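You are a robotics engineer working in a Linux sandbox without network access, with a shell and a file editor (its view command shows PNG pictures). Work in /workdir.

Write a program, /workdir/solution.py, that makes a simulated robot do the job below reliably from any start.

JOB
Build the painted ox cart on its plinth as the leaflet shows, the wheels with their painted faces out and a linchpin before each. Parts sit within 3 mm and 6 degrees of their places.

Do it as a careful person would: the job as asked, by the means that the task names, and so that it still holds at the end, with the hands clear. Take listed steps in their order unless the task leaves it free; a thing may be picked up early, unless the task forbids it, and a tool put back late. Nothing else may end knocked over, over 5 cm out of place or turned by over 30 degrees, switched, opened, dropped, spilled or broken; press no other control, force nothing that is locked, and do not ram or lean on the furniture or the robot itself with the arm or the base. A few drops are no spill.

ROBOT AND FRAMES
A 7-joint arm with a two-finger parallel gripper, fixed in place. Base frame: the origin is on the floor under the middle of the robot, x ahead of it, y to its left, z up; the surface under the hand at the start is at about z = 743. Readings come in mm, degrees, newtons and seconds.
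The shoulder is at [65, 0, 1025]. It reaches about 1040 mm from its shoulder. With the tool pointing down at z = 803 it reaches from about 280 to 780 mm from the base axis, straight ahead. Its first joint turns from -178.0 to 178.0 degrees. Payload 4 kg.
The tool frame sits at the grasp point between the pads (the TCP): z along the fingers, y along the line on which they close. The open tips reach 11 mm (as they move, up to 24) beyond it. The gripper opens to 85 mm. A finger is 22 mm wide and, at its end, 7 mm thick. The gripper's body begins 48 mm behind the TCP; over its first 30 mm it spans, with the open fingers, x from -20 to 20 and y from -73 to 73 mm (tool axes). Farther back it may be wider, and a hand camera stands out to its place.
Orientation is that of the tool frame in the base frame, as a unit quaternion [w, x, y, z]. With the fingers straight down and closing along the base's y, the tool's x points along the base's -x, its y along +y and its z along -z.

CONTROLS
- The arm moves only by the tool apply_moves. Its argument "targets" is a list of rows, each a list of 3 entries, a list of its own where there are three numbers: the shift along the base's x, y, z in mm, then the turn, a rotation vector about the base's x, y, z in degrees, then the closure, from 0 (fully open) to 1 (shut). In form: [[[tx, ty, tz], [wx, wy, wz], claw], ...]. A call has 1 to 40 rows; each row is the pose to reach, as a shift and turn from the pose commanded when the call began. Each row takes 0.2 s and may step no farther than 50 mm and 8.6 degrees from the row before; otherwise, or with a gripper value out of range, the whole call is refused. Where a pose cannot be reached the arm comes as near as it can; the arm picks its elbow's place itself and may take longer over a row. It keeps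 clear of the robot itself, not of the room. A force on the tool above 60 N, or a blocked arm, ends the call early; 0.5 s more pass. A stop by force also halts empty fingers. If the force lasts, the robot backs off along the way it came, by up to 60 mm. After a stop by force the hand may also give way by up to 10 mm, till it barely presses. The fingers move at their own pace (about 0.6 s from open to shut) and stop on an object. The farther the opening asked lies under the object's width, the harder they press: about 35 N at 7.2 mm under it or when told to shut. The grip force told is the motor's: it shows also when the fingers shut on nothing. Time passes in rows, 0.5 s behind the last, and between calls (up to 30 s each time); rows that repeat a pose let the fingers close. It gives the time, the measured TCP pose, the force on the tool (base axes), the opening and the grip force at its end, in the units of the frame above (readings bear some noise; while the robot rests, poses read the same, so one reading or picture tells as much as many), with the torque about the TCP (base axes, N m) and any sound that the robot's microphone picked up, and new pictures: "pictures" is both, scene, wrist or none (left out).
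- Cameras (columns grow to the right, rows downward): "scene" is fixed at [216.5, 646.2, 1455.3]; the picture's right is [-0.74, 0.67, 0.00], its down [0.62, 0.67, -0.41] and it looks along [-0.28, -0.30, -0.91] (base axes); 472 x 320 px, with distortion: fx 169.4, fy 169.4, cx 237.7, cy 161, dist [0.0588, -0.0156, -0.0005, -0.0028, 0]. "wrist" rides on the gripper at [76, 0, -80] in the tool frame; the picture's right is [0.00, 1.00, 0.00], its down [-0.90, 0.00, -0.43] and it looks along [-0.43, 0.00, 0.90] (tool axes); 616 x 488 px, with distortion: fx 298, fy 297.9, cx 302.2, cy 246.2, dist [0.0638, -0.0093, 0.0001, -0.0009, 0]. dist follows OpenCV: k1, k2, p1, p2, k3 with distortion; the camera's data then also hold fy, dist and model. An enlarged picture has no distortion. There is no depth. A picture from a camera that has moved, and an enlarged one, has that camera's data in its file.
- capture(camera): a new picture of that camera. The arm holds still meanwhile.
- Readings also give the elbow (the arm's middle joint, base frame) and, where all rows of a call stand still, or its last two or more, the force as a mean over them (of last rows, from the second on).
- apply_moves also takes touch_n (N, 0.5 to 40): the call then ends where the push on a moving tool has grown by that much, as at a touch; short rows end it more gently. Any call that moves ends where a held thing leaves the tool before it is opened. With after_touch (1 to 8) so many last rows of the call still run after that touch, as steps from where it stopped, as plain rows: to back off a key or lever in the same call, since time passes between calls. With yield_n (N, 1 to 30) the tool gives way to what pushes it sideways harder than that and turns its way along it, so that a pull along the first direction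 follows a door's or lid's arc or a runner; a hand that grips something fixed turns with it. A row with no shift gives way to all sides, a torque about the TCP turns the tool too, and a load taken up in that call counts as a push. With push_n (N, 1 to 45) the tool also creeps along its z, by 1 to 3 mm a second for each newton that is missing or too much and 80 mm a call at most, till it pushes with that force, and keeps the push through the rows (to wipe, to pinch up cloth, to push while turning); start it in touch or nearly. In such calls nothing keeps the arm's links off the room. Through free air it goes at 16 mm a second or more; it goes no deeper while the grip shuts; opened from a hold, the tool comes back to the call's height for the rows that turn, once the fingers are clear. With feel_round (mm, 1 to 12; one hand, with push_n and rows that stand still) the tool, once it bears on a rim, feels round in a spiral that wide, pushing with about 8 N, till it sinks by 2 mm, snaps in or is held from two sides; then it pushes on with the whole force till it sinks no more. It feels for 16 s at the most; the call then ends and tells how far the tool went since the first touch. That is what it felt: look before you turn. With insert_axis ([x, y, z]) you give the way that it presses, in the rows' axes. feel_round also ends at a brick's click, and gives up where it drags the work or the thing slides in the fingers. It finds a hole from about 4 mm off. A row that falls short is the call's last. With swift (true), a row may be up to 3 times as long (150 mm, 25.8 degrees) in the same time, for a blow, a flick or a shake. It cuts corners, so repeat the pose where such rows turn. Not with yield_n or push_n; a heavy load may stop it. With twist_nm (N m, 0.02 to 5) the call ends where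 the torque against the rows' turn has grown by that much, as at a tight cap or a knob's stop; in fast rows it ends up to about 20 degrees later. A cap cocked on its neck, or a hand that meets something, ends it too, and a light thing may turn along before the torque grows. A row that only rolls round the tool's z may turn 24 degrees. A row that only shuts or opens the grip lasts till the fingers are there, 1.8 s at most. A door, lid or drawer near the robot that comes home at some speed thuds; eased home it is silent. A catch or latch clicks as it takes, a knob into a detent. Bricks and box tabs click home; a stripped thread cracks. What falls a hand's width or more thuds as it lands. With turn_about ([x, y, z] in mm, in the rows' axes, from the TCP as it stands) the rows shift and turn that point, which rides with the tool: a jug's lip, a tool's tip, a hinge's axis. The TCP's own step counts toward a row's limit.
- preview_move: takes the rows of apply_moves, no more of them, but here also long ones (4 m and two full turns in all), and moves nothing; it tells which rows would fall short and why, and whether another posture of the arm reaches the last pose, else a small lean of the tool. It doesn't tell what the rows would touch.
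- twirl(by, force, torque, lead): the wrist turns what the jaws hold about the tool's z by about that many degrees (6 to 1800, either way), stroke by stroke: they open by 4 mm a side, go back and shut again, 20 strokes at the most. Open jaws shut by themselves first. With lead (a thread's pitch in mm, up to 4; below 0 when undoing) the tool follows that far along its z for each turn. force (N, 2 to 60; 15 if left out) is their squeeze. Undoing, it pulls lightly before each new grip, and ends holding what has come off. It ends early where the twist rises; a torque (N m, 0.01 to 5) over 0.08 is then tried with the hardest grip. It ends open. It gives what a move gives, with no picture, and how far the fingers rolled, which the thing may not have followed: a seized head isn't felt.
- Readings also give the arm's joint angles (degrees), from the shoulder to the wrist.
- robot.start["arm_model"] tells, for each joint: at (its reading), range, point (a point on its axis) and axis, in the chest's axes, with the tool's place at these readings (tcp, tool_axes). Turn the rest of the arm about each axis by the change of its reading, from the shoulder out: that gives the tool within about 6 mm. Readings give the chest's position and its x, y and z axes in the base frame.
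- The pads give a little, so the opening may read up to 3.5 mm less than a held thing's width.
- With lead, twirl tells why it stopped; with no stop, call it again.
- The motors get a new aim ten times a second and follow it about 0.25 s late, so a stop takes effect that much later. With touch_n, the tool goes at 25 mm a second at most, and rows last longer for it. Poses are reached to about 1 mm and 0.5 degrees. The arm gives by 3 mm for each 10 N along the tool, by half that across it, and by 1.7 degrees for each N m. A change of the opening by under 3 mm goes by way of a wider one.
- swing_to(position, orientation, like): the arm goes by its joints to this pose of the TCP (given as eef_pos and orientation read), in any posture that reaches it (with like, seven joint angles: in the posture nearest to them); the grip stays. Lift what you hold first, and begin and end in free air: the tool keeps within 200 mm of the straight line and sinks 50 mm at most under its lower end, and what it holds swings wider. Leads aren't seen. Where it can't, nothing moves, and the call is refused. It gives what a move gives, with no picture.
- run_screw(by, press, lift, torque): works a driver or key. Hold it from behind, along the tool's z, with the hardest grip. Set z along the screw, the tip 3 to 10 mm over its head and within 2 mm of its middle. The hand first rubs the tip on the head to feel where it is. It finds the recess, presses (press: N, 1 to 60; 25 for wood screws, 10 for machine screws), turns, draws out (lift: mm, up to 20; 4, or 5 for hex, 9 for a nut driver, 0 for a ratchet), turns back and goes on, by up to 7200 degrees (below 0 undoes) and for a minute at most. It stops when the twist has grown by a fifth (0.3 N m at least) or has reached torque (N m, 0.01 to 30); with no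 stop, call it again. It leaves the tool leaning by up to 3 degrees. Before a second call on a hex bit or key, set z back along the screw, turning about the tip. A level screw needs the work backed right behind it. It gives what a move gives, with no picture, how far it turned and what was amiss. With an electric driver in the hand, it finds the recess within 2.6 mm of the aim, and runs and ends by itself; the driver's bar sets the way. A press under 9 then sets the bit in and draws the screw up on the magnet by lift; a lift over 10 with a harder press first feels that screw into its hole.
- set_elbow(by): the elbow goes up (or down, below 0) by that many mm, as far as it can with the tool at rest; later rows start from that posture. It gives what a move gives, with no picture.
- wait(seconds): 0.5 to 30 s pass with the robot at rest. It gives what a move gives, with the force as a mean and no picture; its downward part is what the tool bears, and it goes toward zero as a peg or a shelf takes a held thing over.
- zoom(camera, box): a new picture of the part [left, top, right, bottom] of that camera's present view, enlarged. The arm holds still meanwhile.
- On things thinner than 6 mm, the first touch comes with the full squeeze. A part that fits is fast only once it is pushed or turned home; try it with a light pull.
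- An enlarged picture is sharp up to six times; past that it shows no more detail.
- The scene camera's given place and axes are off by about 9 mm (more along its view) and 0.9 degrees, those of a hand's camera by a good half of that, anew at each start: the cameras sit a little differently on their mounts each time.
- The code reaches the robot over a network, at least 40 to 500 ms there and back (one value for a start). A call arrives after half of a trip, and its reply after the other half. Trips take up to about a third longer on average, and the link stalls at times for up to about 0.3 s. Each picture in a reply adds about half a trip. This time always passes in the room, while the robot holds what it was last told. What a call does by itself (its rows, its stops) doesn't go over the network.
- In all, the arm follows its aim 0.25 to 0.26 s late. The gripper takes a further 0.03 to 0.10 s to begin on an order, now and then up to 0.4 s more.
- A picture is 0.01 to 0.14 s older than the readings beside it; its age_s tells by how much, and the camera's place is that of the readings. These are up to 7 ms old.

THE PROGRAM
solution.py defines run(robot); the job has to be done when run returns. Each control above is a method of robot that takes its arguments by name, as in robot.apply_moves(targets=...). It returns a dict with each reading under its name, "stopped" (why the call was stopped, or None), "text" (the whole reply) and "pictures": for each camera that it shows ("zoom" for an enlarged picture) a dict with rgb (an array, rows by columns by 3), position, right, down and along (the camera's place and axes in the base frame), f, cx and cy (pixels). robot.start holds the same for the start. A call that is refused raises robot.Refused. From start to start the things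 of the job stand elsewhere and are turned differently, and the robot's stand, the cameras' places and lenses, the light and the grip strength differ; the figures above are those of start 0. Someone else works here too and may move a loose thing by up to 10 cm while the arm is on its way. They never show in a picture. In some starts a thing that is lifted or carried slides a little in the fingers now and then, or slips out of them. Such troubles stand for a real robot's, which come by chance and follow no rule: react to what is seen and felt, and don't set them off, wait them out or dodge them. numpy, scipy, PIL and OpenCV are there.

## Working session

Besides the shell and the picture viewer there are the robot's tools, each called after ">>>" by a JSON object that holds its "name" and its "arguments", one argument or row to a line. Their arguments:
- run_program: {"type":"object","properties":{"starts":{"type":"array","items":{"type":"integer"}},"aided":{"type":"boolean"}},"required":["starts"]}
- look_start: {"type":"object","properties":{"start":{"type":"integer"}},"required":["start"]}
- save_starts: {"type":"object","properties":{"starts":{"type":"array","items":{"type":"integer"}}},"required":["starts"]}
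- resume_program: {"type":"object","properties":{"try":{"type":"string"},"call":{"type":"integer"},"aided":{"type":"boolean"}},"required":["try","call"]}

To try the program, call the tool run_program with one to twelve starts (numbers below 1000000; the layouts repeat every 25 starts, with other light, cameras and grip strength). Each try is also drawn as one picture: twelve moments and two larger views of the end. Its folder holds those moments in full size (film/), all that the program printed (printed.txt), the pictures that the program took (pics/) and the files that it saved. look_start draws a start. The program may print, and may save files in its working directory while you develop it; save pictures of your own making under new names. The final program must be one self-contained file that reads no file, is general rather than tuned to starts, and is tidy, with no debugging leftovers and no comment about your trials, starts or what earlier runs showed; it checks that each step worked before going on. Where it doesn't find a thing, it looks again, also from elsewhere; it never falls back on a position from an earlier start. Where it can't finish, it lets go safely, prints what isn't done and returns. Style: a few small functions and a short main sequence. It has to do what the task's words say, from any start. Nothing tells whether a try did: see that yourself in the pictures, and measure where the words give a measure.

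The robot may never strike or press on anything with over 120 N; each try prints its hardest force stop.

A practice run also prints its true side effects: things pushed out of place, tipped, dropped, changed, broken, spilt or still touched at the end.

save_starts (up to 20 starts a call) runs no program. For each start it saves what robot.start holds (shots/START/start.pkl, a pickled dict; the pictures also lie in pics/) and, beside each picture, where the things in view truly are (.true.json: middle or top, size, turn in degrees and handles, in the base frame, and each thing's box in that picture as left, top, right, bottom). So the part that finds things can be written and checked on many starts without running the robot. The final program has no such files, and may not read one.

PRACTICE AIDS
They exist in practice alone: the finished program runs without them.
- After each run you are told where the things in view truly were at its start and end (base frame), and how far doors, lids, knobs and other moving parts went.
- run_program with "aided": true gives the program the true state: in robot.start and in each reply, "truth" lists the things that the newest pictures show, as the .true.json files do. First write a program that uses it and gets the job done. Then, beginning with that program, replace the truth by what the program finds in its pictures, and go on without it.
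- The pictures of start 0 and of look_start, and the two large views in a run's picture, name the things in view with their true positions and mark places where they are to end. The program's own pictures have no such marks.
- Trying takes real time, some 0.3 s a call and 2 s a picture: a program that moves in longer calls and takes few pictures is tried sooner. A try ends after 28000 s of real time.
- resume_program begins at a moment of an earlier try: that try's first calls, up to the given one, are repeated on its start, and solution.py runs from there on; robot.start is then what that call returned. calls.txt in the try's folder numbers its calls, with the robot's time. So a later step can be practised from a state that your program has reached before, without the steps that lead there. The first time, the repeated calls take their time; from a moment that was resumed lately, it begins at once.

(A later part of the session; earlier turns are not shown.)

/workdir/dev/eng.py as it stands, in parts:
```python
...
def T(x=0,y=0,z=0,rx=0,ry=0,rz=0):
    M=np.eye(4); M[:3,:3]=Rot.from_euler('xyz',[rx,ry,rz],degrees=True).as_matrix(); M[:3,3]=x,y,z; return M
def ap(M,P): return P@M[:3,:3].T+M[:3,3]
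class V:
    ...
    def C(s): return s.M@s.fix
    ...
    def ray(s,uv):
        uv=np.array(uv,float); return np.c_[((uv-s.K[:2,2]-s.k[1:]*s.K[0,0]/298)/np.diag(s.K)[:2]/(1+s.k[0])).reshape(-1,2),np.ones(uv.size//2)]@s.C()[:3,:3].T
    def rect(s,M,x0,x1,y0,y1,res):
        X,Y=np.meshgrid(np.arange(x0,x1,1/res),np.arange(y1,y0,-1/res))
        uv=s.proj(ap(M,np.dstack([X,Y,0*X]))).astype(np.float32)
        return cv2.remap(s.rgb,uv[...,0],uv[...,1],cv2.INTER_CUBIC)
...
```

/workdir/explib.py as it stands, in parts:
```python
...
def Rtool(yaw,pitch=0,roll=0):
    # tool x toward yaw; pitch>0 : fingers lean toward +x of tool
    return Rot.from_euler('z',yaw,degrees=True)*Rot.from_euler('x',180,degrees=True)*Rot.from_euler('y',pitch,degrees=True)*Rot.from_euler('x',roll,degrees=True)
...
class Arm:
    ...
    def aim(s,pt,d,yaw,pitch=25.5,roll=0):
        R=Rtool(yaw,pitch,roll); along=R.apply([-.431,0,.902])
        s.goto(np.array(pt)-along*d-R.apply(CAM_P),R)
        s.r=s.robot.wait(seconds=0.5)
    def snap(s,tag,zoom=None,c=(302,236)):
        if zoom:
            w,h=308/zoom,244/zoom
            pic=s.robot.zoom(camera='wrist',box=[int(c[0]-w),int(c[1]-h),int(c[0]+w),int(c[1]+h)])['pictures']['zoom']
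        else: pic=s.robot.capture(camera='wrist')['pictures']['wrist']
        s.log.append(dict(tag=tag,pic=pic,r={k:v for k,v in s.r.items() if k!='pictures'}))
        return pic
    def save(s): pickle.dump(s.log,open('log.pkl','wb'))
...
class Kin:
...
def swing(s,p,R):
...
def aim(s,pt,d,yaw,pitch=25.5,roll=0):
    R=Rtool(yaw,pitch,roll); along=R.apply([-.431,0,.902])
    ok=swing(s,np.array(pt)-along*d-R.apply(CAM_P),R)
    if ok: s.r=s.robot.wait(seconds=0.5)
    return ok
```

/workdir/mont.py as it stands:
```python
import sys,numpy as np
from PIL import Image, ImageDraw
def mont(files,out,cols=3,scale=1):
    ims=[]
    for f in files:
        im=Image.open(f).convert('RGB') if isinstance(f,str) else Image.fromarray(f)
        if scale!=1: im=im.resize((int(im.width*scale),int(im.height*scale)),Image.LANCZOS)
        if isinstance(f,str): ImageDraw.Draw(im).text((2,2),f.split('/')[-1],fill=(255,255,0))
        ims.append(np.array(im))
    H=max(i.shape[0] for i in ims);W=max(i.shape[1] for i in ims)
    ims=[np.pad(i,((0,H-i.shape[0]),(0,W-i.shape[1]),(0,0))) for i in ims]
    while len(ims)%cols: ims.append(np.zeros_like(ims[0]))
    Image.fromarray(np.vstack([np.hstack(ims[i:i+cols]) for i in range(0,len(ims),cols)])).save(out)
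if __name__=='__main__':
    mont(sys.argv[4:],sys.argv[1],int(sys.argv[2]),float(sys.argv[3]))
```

```bash
cd /workdir/dev; cat > tri.py <<'E'
from eng import *
import pickle
np.set_printoptions(suppress=True,precision=1,linewidth=150)
FIX=T(-.16,3.25,-.68,.24,.63,-.13)
def v(run,n):
    a=V(glob.glob(f'../runs/{run:03d}_*/pics/{n:03d}_*.png')[-1]); a.fix=FIX; return a
def tri(*obs):
    A=np.zeros((3,3)); b=np.zeros(3)
    for a,uv in obs:
        d=a.ray(uv)[0]; d/=np.linalg.norm(d); Q=np.eye(3)-np.outer(d,d); A+=Q; b+=Q@a.C()[:3,3]
    return np.linalg.solve(A,b)
def grid(im,x0,y1,res,step=10):
    im=im.copy(); H,W=im.shape[:2]; ov=im.copy()
    for x in np.arange(np.ceil(x0/step)*step,x0+W/res,step):
        u=int(round((x-x0)*res)); cv2.line(ov,(u,0),(u,H),(255,255,255),1); cv2.putText(im,'%d'%x,(u+1,10),0,.33,(255,255,0))
    for y in np.arange(np.floor(y1/step)*step,y1-H/res,-step):
        u=int(round((y1-y)*res)); cv2.line(ov,(0,u),(W,u),(255,255,255),1); cv2.putText(im,'%d'%y,(0,u-1),0,.33,(255,255,0))
    return cv2.addWeighted(im,.75,ov,.25,0)
def R(a,M,x0,x1,y0,y1,res,gain=1.): return grid(np.clip(a.rect(M,x0,x1,y0,y1,res)*gain,0,255).astype(np.uint8),x0,y1,res)
def stack(rows,out):
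    rows=[np.hstack([np.pad(i,((0,max(j.shape[0] for j in r)-i.shape[0]),(0,4),(0,0))) for i in r]) for r in rows]
    W=max(r.shape[1] for r in rows); Image.fromarray(np.vstack([np.pad(r,((0,4),(0,W-r.shape[1]),(0,0))) for r in rows])).save(out)
if __name__=='__main__':
    CART=T(454.81,-59.35,743.3,rz=-87.85)@T(0,77.5,0)
    I=np.linalg.inv(CART)
    print('front tip',ap(I,tri((v(6,56),(304,256)),(v(6,60),(310,325)),(v(6,65),(295,325)),(v(6,69),(302,322)))))
    print('rear tip',ap(I,tri((v(6,49),(293,250)),(v(6,53),(372,302)))),ap(I,tri((v(6,49),(312,356)),(v(6,53),(234,318)))))
    AX=T(490,-371,743.3,rz=-95); I=np.linalg.inv(AX)
    print('axle holes',ap(I,tri((v(6,73),(271,281)),(v(6,76),(279,236)))),ap(I,tri((v(6,73),(342,230)),(v(6,76),(329,292)))))
    print('axle pin holes',ap(I,tri((v(6,73),(213,323)),(v(6,76),(229,162)))),ap(I,tri((v(6,73),(399,189)),(v(6,81),(229,165)))))
    B=T(601,-421,743.3,rz=-170); I=np.linalg.inv(B)
    print('bed',ap(I,tri((v(7,4),(322,150)),(v(7,8),(406,264)),(v(7,12),(198,232)))),ap(I,tri((v(7,4),(277,229)),(v(7,8),(332,225)))))
    Y=T(616,69,743.3,rz=-177); I=np.linalg.inv(Y)
    print('yoke',ap(I,tri((v(7,78),(305,258)),(v(7,81),(304,267)),(v(7,85),(305,268)))))
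    stack([[R(v(6,53),CART@T(0,10,0,rx=90),-60,60,0,130,4,1.5),R(v(6,60),CART@T(0,-210,0,rx=90,rz=90),-30,30,0,130,4,1.5),R(v(6,69),CART@T(0,-210,0,rx=90),-30,30,0,130,4,1.5),R(v(6,49),CART@T(-30,0,0,rx=90,rz=90),-30,30,0,130,4,1.5)],
      [R(v(7,81),Y@T(0,7,0,rx=90),-90,90,-10,40,4),R(v(7,78),Y@T(0,0,22),-90,90,-25,25,4)],
      [R(v(7,85),Y@T(0,-7,0,rx=90),-90,90,-10,40,4),R(v(6,73),AX@T(0,0,34),-90,90,-25,25,4)]],'../tmp/a.png')
E
python3 tri.py
```

```text
front tip [   0.7 -210.2  124.5]
rear tip [ 29.9  -0.6 114.6] [-29.9   0.2 114.8]
axle holes [-30.8  -1.1  34.2] [29.3 -1.  34.1]
axle pin holes [-84.9  -1.3  15.5] [82.8 -1.2 16.2]
bed [-43.4  68.6  17.1] [-28.7  -0.   16.1]
yoke [ 0.7 -0.4 23.8]
```

View /workdir/tmp/a.png

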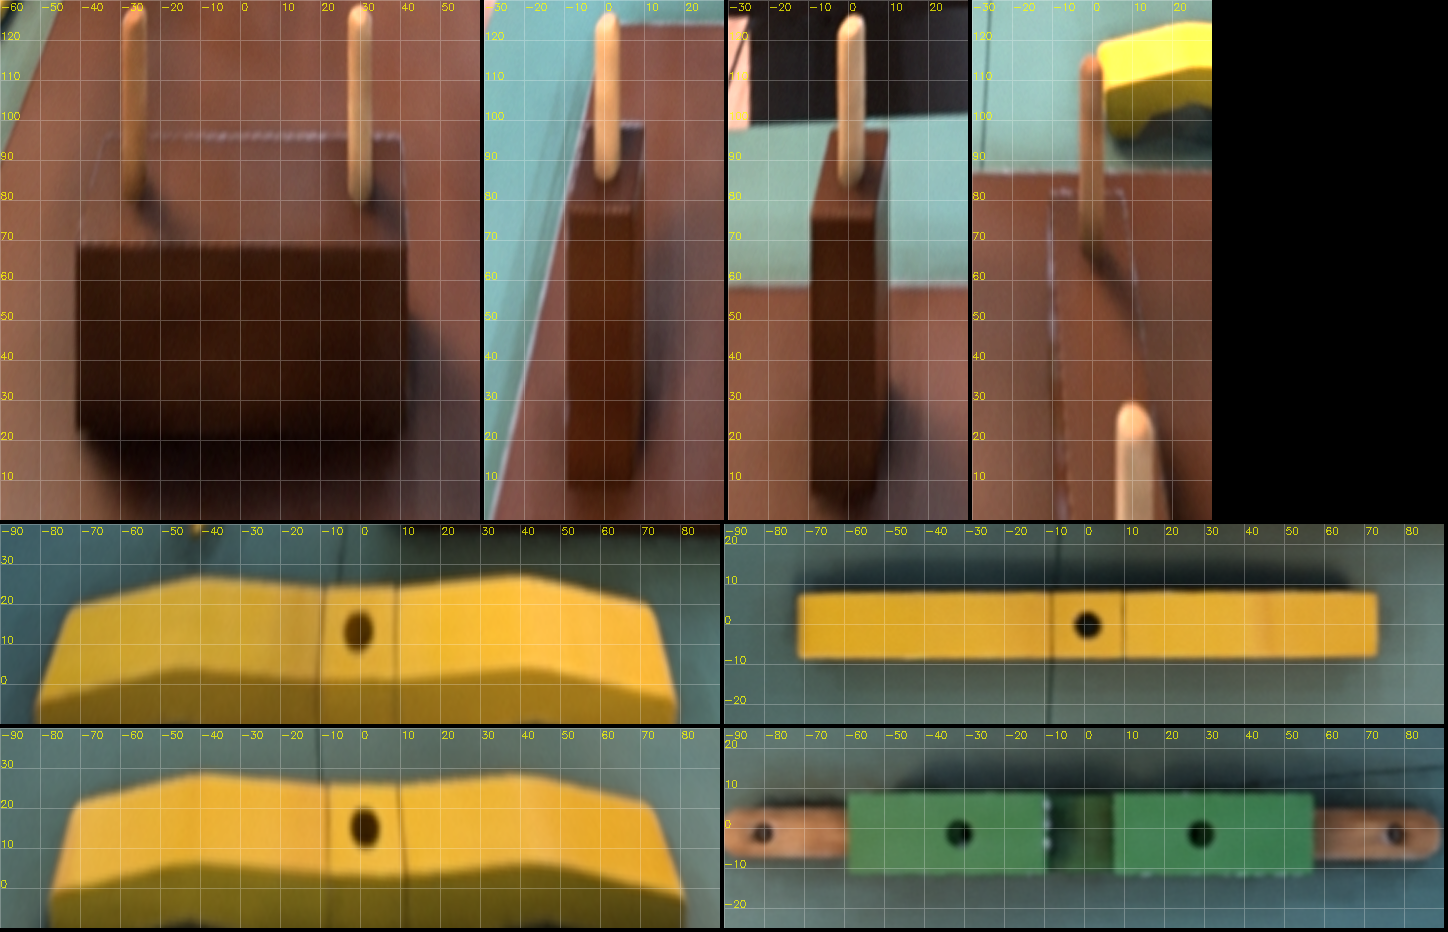

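```bash
cd /workdir; sed -i 's/^    print(np.round(p,1),.err.,np.round(p0-p,1),round(np.degrees((R0\*R.inv()).magnitude()),2),np.round(q).*$//' explib.py; cat > e1.py <<'E'
def scene(a,pt,half):
    c=a.robot.start['pictures']['scene']; d=np.array(pt)-c['position']; u=c['f']*(d@c['right'])/(d@c['along'])+c['cx']; v=c['f']*(d@c['down'])/(d@c['along'])+c['cy']
    a.robot.zoom(camera='scene',box=[max(0,int(u-half*1.475)),max(0,int(v-half)),min(472,int(u+half*1.475)),min(320,int(v+half))])
def run(robot):
    a=Arm(robot); a.kin=Kin(robot.start)
    def L(pt,d,yaw,pitch,zs):
        if aim(a,pt,d,yaw,pitch):
            for z in zs: a.snap('x',z)
    L([616,69,755],350,93,-35,[2.6])
    L([555,284,780],330,88-180+90+180-0,60,[]) if 0 else None
    L([511,285,780],330,178-360+0,-30,[]) if 0 else None
    L([511,285,780],330,-2,80,[3]) 
    L([643,282,785],330,-2,60,[2.5])
    L([643,282,785],260,-2,25,[2])
    L([511,285,785],260,-2,25,[3])
    L([363,266,830],230,19,25,[6])
    L([363,266,810],330,-71,-35,[5])
    L([339,110,804],340,78,-35,[3])
    L([339,110,804],260,-12,25,[2])
    L([483,-455,755],230,-5,25,[6])
    L([490,-371,760],330,-5,-20,[2])
    L([490,-371,760],330,85,-30,[3])
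    L([601,-421,765],260,10,25,[1.5])
    L([601,-421,765],330,10,65,[2])
    L([380,-336,790],330,107,-30,[2.5])
    for yaw,g in ((0,0),(90,0),(0,1),(90,1),(45,.6)):
        swing(a,np.array([380,-380,1150.]),Rtool(yaw))
        a.r=robot.apply_moves(targets=[[[0,0,0],[0,0,0],g]]*4,pictures='wrist'); print(a.r['gripper_width'])
        scene(a,[380,-380,1230],75)
    a.save()
E
cat explib.py e1.py > solution.py
```

```text
(no output)
```

>>> {"name": "run_program", "arguments": {
  "starts": [2]
}}

```text
start 2: the program ran to its end; ended at 121 s after 57 calls; force stops 0; side effects: none; picture: runs/008_start2/film.png
truly, at the start (base frame, mm): cart plinth middle [455.0, -60.0, 805.0], turned -88.0 degrees; cart axle middle [490.0, -371.0, 760.0], turned -95.0 degrees; cart pole middle [522.0, -226.0, 750.0], turned -94.0 degrees; cart bed middle [601.0, -421.0, 768.0], turned -170.0 degrees; cart wheel middle [339.0, 110.0, 804.0], turned 78.0 degrees; cart wheel middle [380.0, -336.0, 804.0], turned 107.0 degrees; linchpin middle [442.0, 60.0, 749.0], turned -81.0 degrees; linchpin middle [667.0, 20.0, 749.0], turned -1.0 degrees; grooved stake middle [348.0, 312.0, 796.0], turned -71.0 degrees; grooved stake middle [393.0, 328.0, 796.0], turned -71.0 degrees; grooved stake middle [363.0, 266.0, 796.0], turned -71.0 degrees; grooved stake middle [409.0, 282.0, 796.0], turned -71.0 degrees; long cart board middle [599.0, 283.0, 778.0], turned -92.0 degrees; short cart board middle [511.0, 285.0, 778.0], turned -92.0 degrees; long cart board middle [643.0, 282.0, 778.0], turned -92.0 degrees; short cart board middle [555.0, 284.0, 778.0], turned -92.0 degrees
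truly, at the end (base frame, mm): cart plinth middle [455.0, -60.0, 805.0], turned -88.0 degrees; cart axle middle [490.0, -371.0, 760.0], turned -95.0 degrees; cart pole middle [522.0, -226.0, 750.0], turned -94.0 degrees; cart bed middle [601.0, -421.0, 768.0], turned -170.0 degrees; cart wheel middle [339.0, 110.0, 804.0], turned 78.0 degrees; cart wheel middle [380.0, -336.0, 804.0], turned 107.0 degrees; linchpin middle [442.0, 60.0, 749.0], turned -81.0 degrees; grooved stake middle [389.0, 320.0, 796.0], turned -82.0 degrees; grooved stake middle [437.0, 328.0, 796.0], turned -81.0 degrees; grooved stake middle [397.0, 273.0, 796.0], turned -80.0 degrees; grooved stake middle [445.0, 280.0, 796.0], turned -82.0 degrees; long cart board middle [599.0, 283.0, 778.0], turned -92.0 degrees; short cart board middle [511.0, 285.0, 778.0], turned -92.0 degrees; short cart board middle [555.0, 284.0, 778.0], turned -92.0 degrees; wheel rest middle [379.0, -333.0, 755.0], turned -73.0 degrees
no ik [ 624.5422841  -382.77092462  940.34413665] 50.75912822041842
85.2
85.2
0.1
0.1
34.0
```

```bash
cd /workdir; ls runs/008_start2/pics/*png | xargs -n1 basename | tr '\n' ' '; python3 mont.py tmp/a.png 3 1 $(ls runs/008_start2/pics/*zoom.png | head -9); python3 mont.py tmp/b.png 3 1 $(ls runs/008_start2/pics/*.png | tail -n +12)
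```

```text
000_scene.png 000_wrist.png 004_zoom.png 008_zoom.png 012_zoom.png 016_zoom.png 019_zoom.png 023_zoom.png 027_zoom.png 031_zoom.png 035_zoom.png 039_zoom.png 043_zoom.png 047_zoom.png 051_zoom.png 055_zoom.png 058_wrist.png 059_zoom.png 062_wrist.png 063_zoom.png 066_wrist.png 067_zoom.png 070_wrist.png 071_zoom.png 073_wrist.png 075_zoom.png 
```

View /workdir/tmp/a.png

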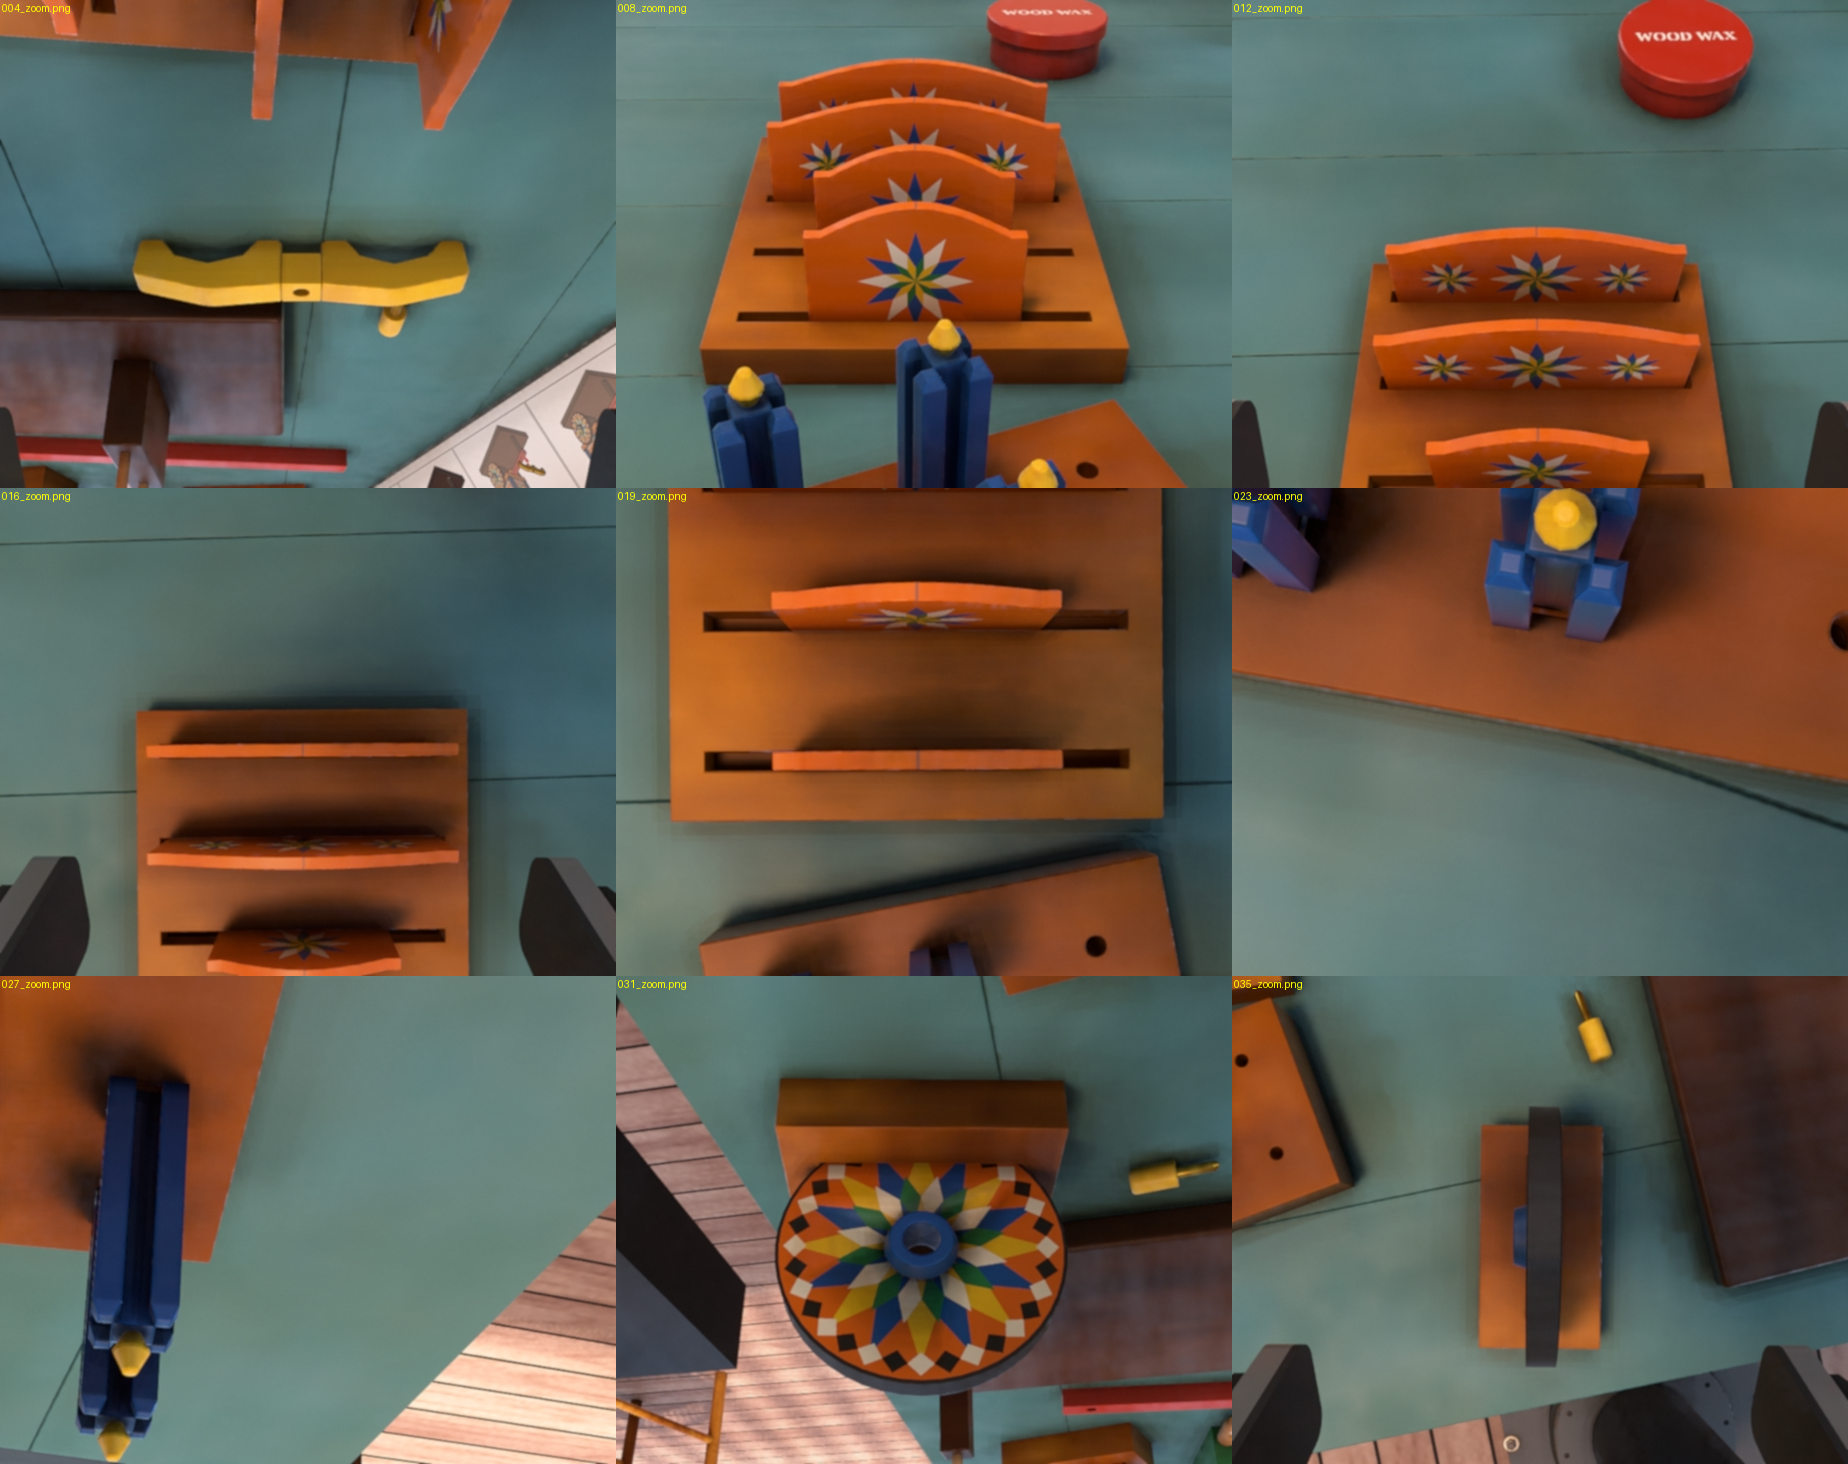

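View /workdir/tmp/b.png

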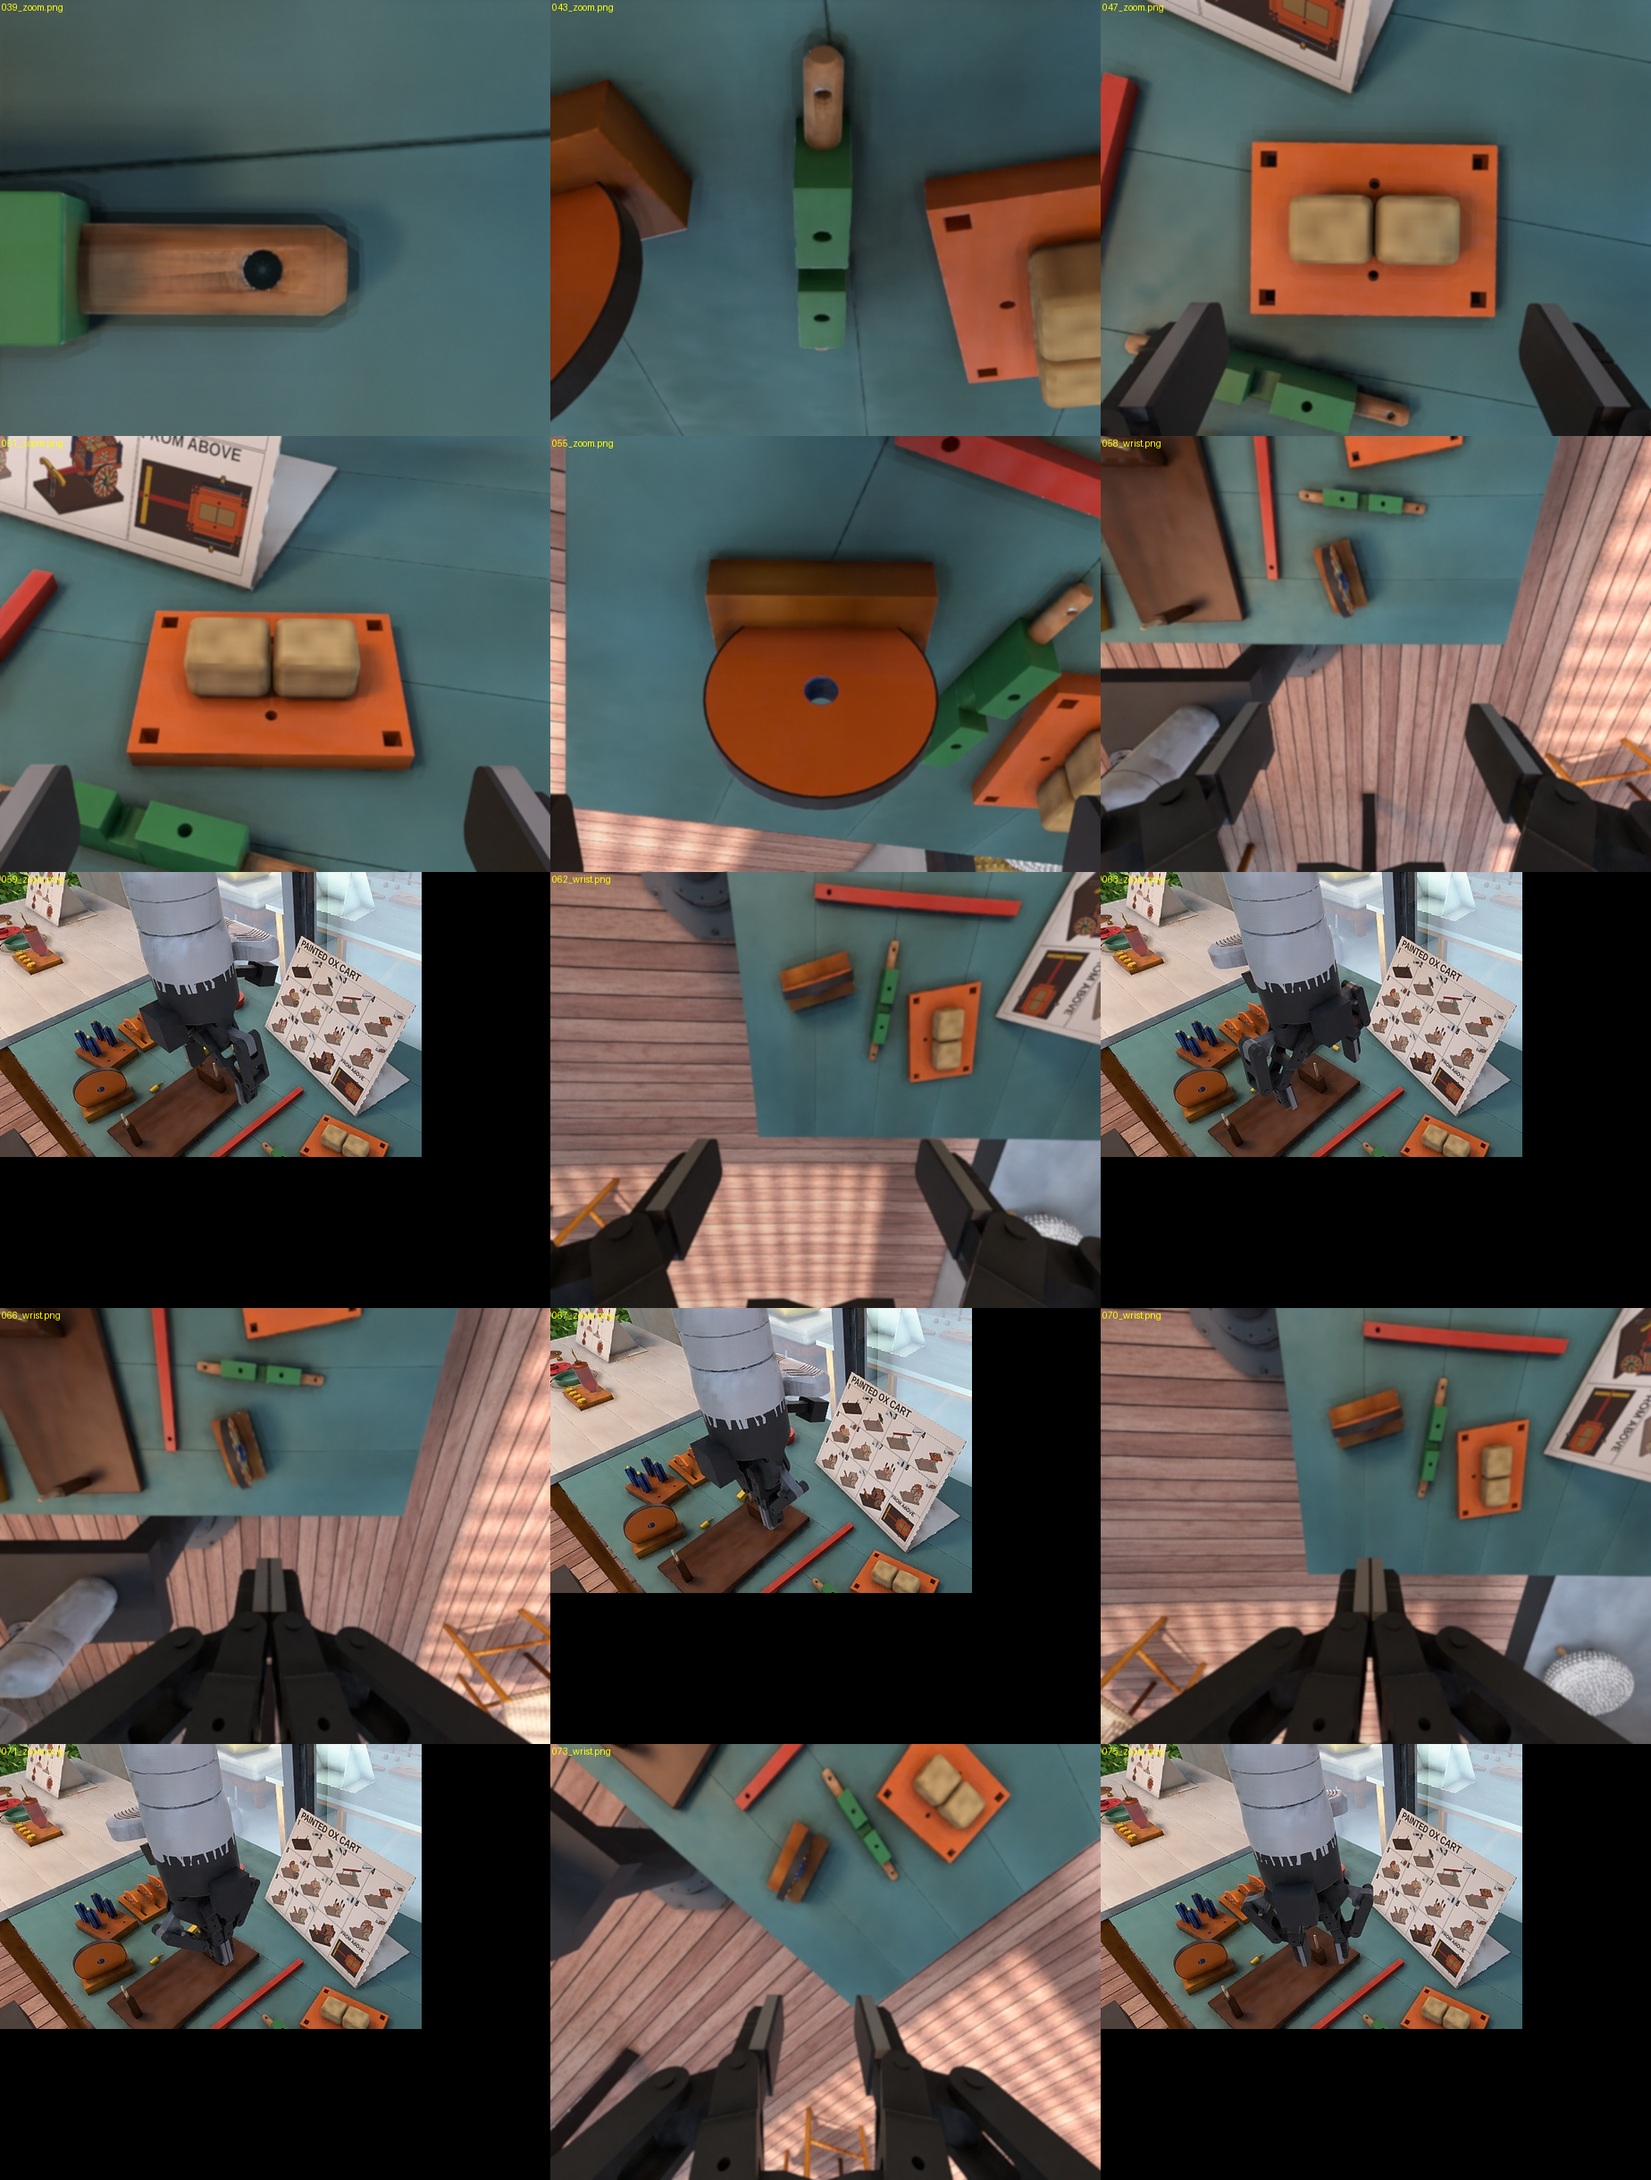

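```bash
cd /workdir/dev; cat > m2.py <<'E'
from tri import *
Y=T(616.5,68.6,743.3,rz=-177); AX=T(490,-371,743.3,rz=-95)@T(-.8,-1.1,0); B=T(601,-421,743.3,rz=-170)
SB=T(511,285,743.3,rz=-92); LB=T(599,283,743.3,rz=-92); W=T(339,110,743.3,rz=78)
stack([[R(v(8,4),Y@T(0,-8,0,rx=90),-80,80,-10,35,5,1.3),R(v(8,39),AX@T(0,0,10),50,105,-15,15,8)],
 [R(v(8,8),SB@T(0,-2.5,0,rx=90),-80,80,0,75,5),R(v(8,12),LB@T(0,-2.5,0,rx=90),-80,80,0,75,5)],
 [R(v(8,47),B@T(0,0,16,rz=90),-85,85,-60,60,4),R(v(8,51),B@T(-22,0,0,rx=90,rz=90),-60,60,0,70,4),R(v(8,43),AX@T(60,0,0,rx=90,rz=90),-20,20,-10,45,6,1.5)],
 ],'../tmp/a.png')
S=tri((v(8,23),(334,26)),(v(8,27),(131,396)))
print(S, tri((v(8,8),(329,322)),(v(7,51),(328,316))))
stack([[R(v(8,31),W@T(0,6,0,rx=90),-60,60,0,120,4),R(v(8,35),W@T(0,0,61),-60,60,-35,35,5,1.5),R(v(8,35),W@T(0,0,24),-60,60,-35,35,5,1.5)],
 [R(v(8,16),LB@T(0,0,18),-85,85,-60,80,3),R(v(8,19),SB@T(0,0,18),-85,85,-30,70,3),R(v(7,51),T(378.25,297,743.3,rz=-71)@T(0,0,24),-60,110,-60,60,3.5)]],'../tmp/b.png')
print('rack corner',tri((v(7,67),(179,293)),(v(7,70),(180,265)),(v(7,74),(440,219))),'stake rack',tri((v(7,51),(461,249)),(v(7,59),(296,70)),(v(7,63),(463,228))),'rest',tri((v(8,35),(249,150)),(v(8,31),(452,152))))
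E
python3 m2.py
```

```text
[395.9 272.6 839.5] [365.4 278.4 872.7]
rack corner [505.3 269.2 816.1] stake rack [453.7 224.3 770.2] rest [398.  124.8 767.3]
```

View /workdir/tmp/a.png

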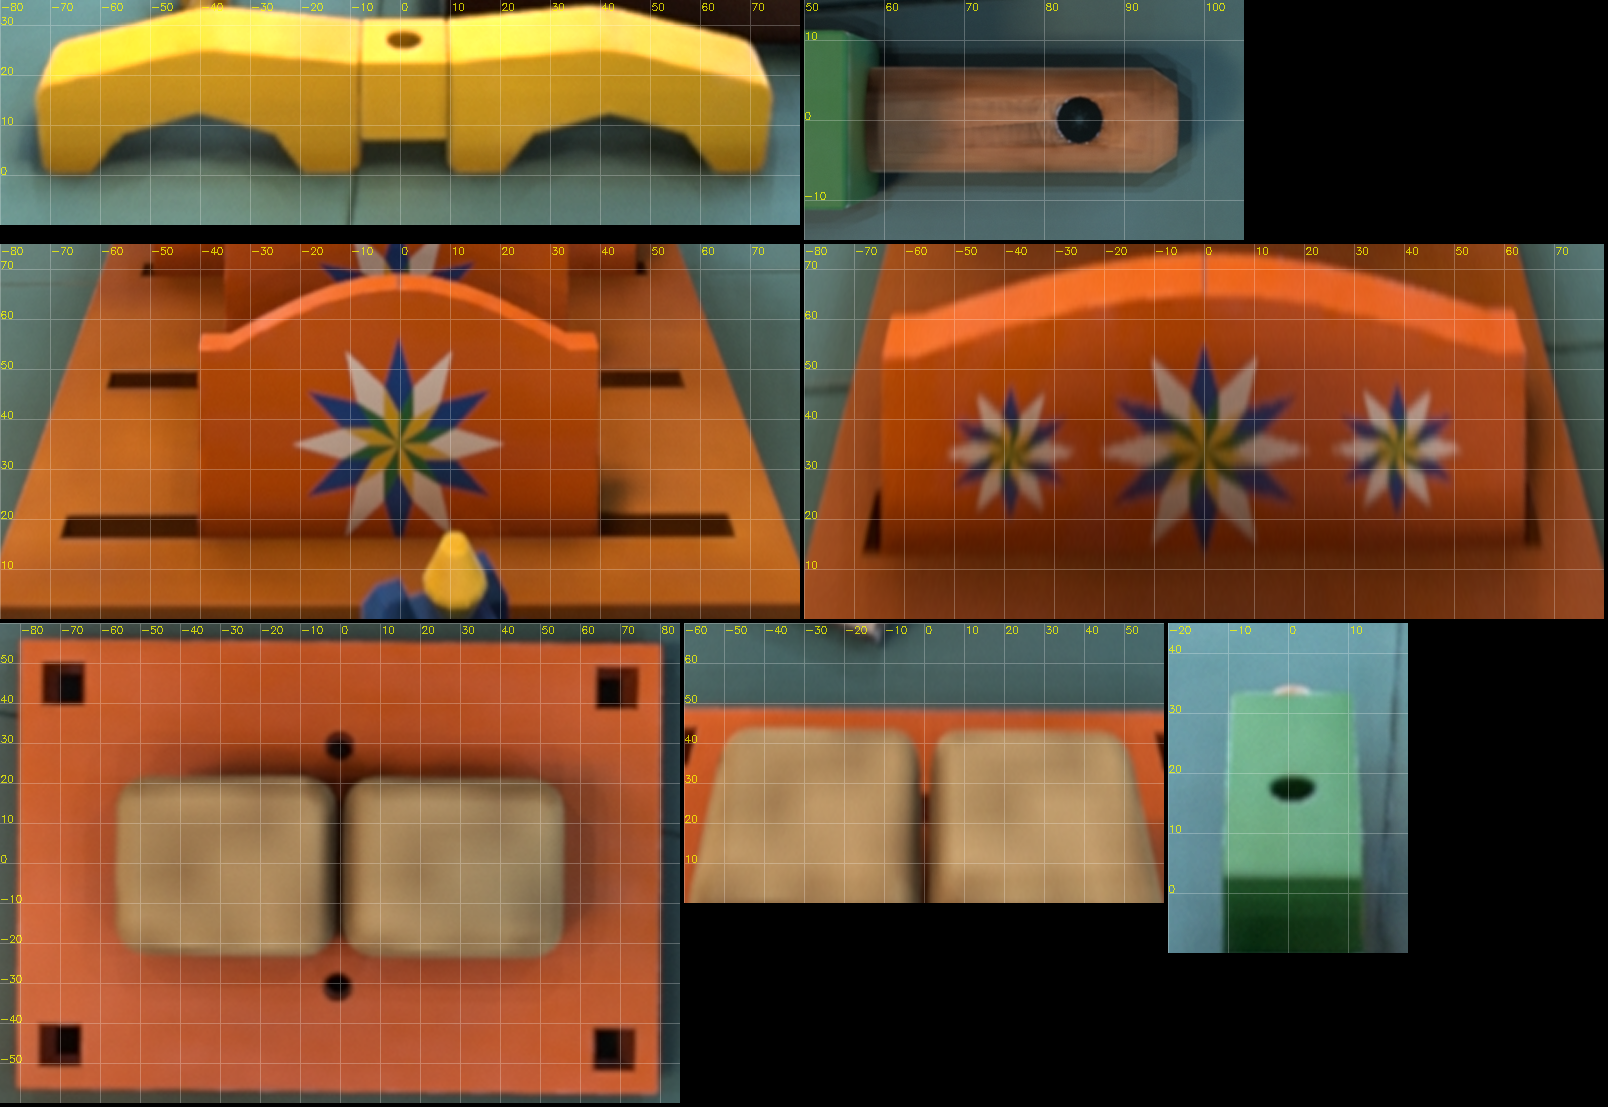

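View /workdir/tmp/b.png

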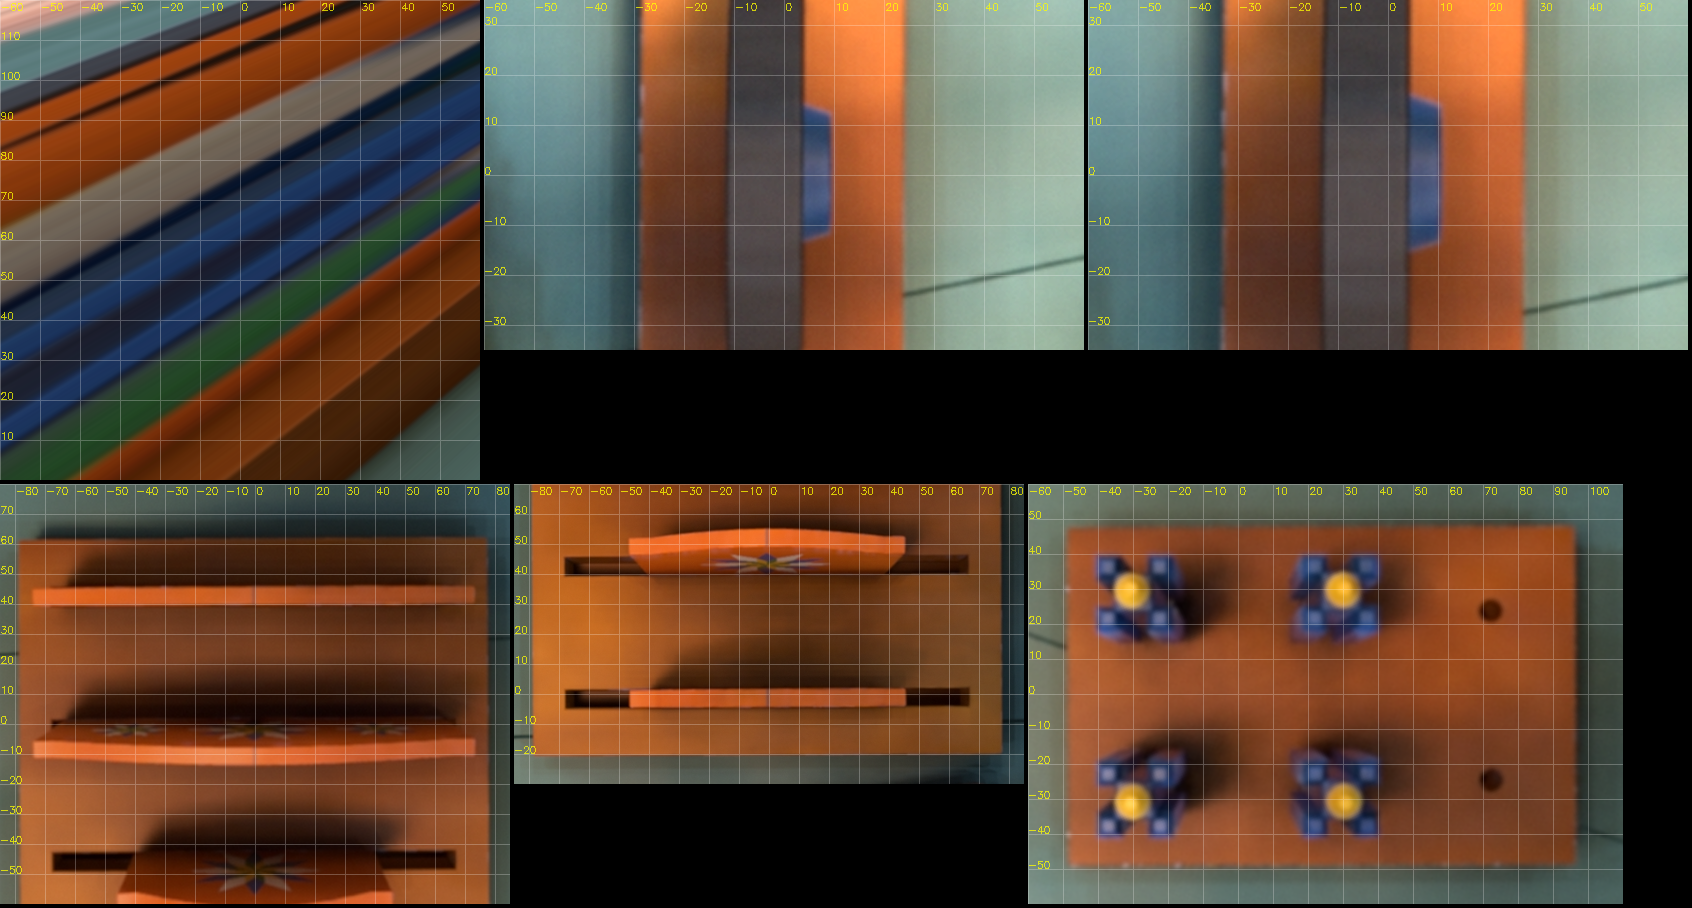

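```bash
cd /workdir; cat > e1.py <<'E'
def scene(a,pt,half):
    c=a.robot.start['pictures']['scene']; d=np.array(pt)-c['position']; u=c['f']*(d@c['right'])/(d@c['along'])+c['cx']; v=c['f']*(d@c['down'])/(d@c['along'])+c['cy']
    z=a.robot.zoom(camera='scene',box=[max(0,int(u-half*1.475)),max(0,int(v-half)),min(472,int(u+half*1.475)),min(320,int(v+half))])
    a.log.append(dict(pic=z['pictures']['zoom'],r={k:v for k,v in a.r.items() if k!='pictures'}))
def run(robot):
    a=Arm(robot); a.kin=Kin(robot.start)
    c=robot.start['pictures']['scene']['position']
    p=np.array([480,-120,1080.]); 
    swing(a,np.array([450,0,1150.]),Rtool(0))
    zt=np.array([1,-.3,-.45]); zt/=np.linalg.norm(zt)
    p=np.array([640,-130,1060.])
    d=p-zt*100-c; d/=np.linalg.norm(d); zt-=d*(zt@d); zt/=np.linalg.norm(zt); print(zt)
    for y in (d,np.cross(zt,d)):
        x=np.cross(y,zt)
        if x[2]<0: x,y=-x,-y
        R=Rot.from_matrix(np.c_[x,y,zt]); print(swing(a,p,R))
        for g in (0,.55,1) if y@d<.5 and y@d>-.5 else (1,):
            a.r=robot.apply_moves(targets=[[[0,0,0],[0,0,0],g]]*5)
            scene(a,p-zt*110,42)
    swing(a,np.array([450,0,1150.]),Rtool(0))
    a.r=robot.apply_moves(targets=[[[0,0,0],[0,0,0],0]]*3)
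    for k in (0,1):
      zt=np.array([-.3,-1,.3]) if k==0 else np.array([.3,-1,.1]); zt/=np.linalg.norm(zt); y=np.cross(zt,[0,0,-1]); y/=np.linalg.norm(y)
      if swing(a,np.array([400,-330,1250.]),Rot.from_matrix(np.c_[np.cross(y,zt),y,zt])): robot.capture(camera='wrist')
    a.save()
E
cat explib.py e1.py > solution.py
```

```text
(no output)
```

>>> {"name": "run_program", "arguments": {
  "starts": [2]
}}

```text
start 2: the program ran to its end; ended at 50 s after 16 calls; force stops 0; side effects: none; picture: runs/009_start2/film.png
truly, at the start (base frame, mm): cart plinth middle [455.0, -60.0, 805.0], turned -88.0 degrees; cart axle middle [490.0, -371.0, 760.0], turned -95.0 degrees; cart pole middle [522.0, -226.0, 750.0], turned -94.0 degrees; cart bed middle [601.0, -421.0, 768.0], turned -170.0 degrees; cart wheel middle [339.0, 110.0, 804.0], turned 78.0 degrees; cart wheel middle [380.0, -336.0, 804.0], turned 107.0 degrees; linchpin middle [442.0, 60.0, 749.0], turned -81.0 degrees; linchpin middle [667.0, 20.0, 749.0], turned -1.0 degrees; grooved stake middle [348.0, 312.0, 796.0], turned -71.0 degrees; grooved stake middle [393.0, 328.0, 796.0], turned -71.0 degrees; grooved stake middle [363.0, 266.0, 796.0], turned -71.0 degrees; grooved stake middle [409.0, 282.0, 796.0], turned -71.0 degrees; long cart board middle [599.0, 283.0, 778.0], turned -92.0 degrees; short cart board middle [511.0, 285.0, 778.0], turned -92.0 degrees; long cart board middle [643.0, 282.0, 778.0], turned -92.0 degrees; short cart board middle [555.0, 284.0, 778.0], turned -92.0 degrees
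truly, at the end (base frame, mm): cart plinth middle [455.0, -60.0, 805.0], turned -88.0 degrees; cart axle middle [490.0, -371.0, 760.0], turned -95.0 degrees; cart pole middle [522.0, -226.0, 750.0], turned -94.0 degrees; cart bed middle [601.0, -421.0, 768.0], turned -170.0 degrees; cart wheel middle [339.0, 110.0, 804.0], turned 78.0 degrees; cart wheel middle [380.0, -336.0, 804.0], turned 107.0 degrees; linchpin middle [667.0, 20.0, 749.0], turned -1.0 degrees; grooved stake middle [348.0, 312.0, 796.0], turned -71.0 degrees; grooved stake middle [393.0, 328.0, 796.0], turned -71.0 degrees; grooved stake middle [363.0, 266.0, 796.0], turned -71.0 degrees; grooved stake middle [409.0, 282.0, 796.0], turned -71.0 degrees; long cart board middle [599.0, 283.0, 778.0], turned -92.0 degrees; short cart board middle [511.0, 285.0, 778.0], turned -92.0 degrees; long cart board middle [643.0, 282.0, 778.0], turned -92.0 degrees; short cart board middle [555.0, 284.0, 778.0], turned -92.0 degrees; ox yoke middle [616.0, 69.0, 755.0], turned -177.0 degrees
[ 0.76547041 -0.60513457 -0.21878574]
True
True
refused it found no way there; nothing moved
```

```bash
cd /workdir/dev; cat > m3.py <<'E'
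from tri import *
L=pickle.load(open('../runs/009_start2/log.pkl','rb')); fs=sorted(glob.glob('../runs/009_start2/pics/*zoom.png')); ims=[]
for e,f in zip(L,fs):
    a=V(f); q=e['r']['orientation']; M=np.eye(4); M[:3,:3]=Rot.from_quat(q[1:]+q[:1]).as_matrix(); M[:3,3]=e['r']['eef_pos']
    d=ap(np.linalg.inv(M),a.C()[:3,3]); print(d,e['r']['gripper_width'])
    N=M@T(rx=90) if abs(d[1])>abs(d[0]) else M@T(rx=90,rz=90)
    ims.append(grid(np.clip((a.rect(N,-130,130,-260,50,1.7)/255)**.6*255,0,255).astype(np.uint8),-130,50,1.7,20))
stack([ims,[np.array(Image.open(f).convert('RGB')) for f in sorted(glob.glob('../runs/009_start2/pics/*wrist.png'))[1:]]or[ims[0][:5]]],'../tmp/a.png')
E
python3 m3.py
```

```text
[  3.3 764.8 -92.2] 0.0
[764.5   1.8 -94.5] 84.9
[764.6   1.8 -94.4] 38.8
[764.6   1.8 -94.4] 0.2
```

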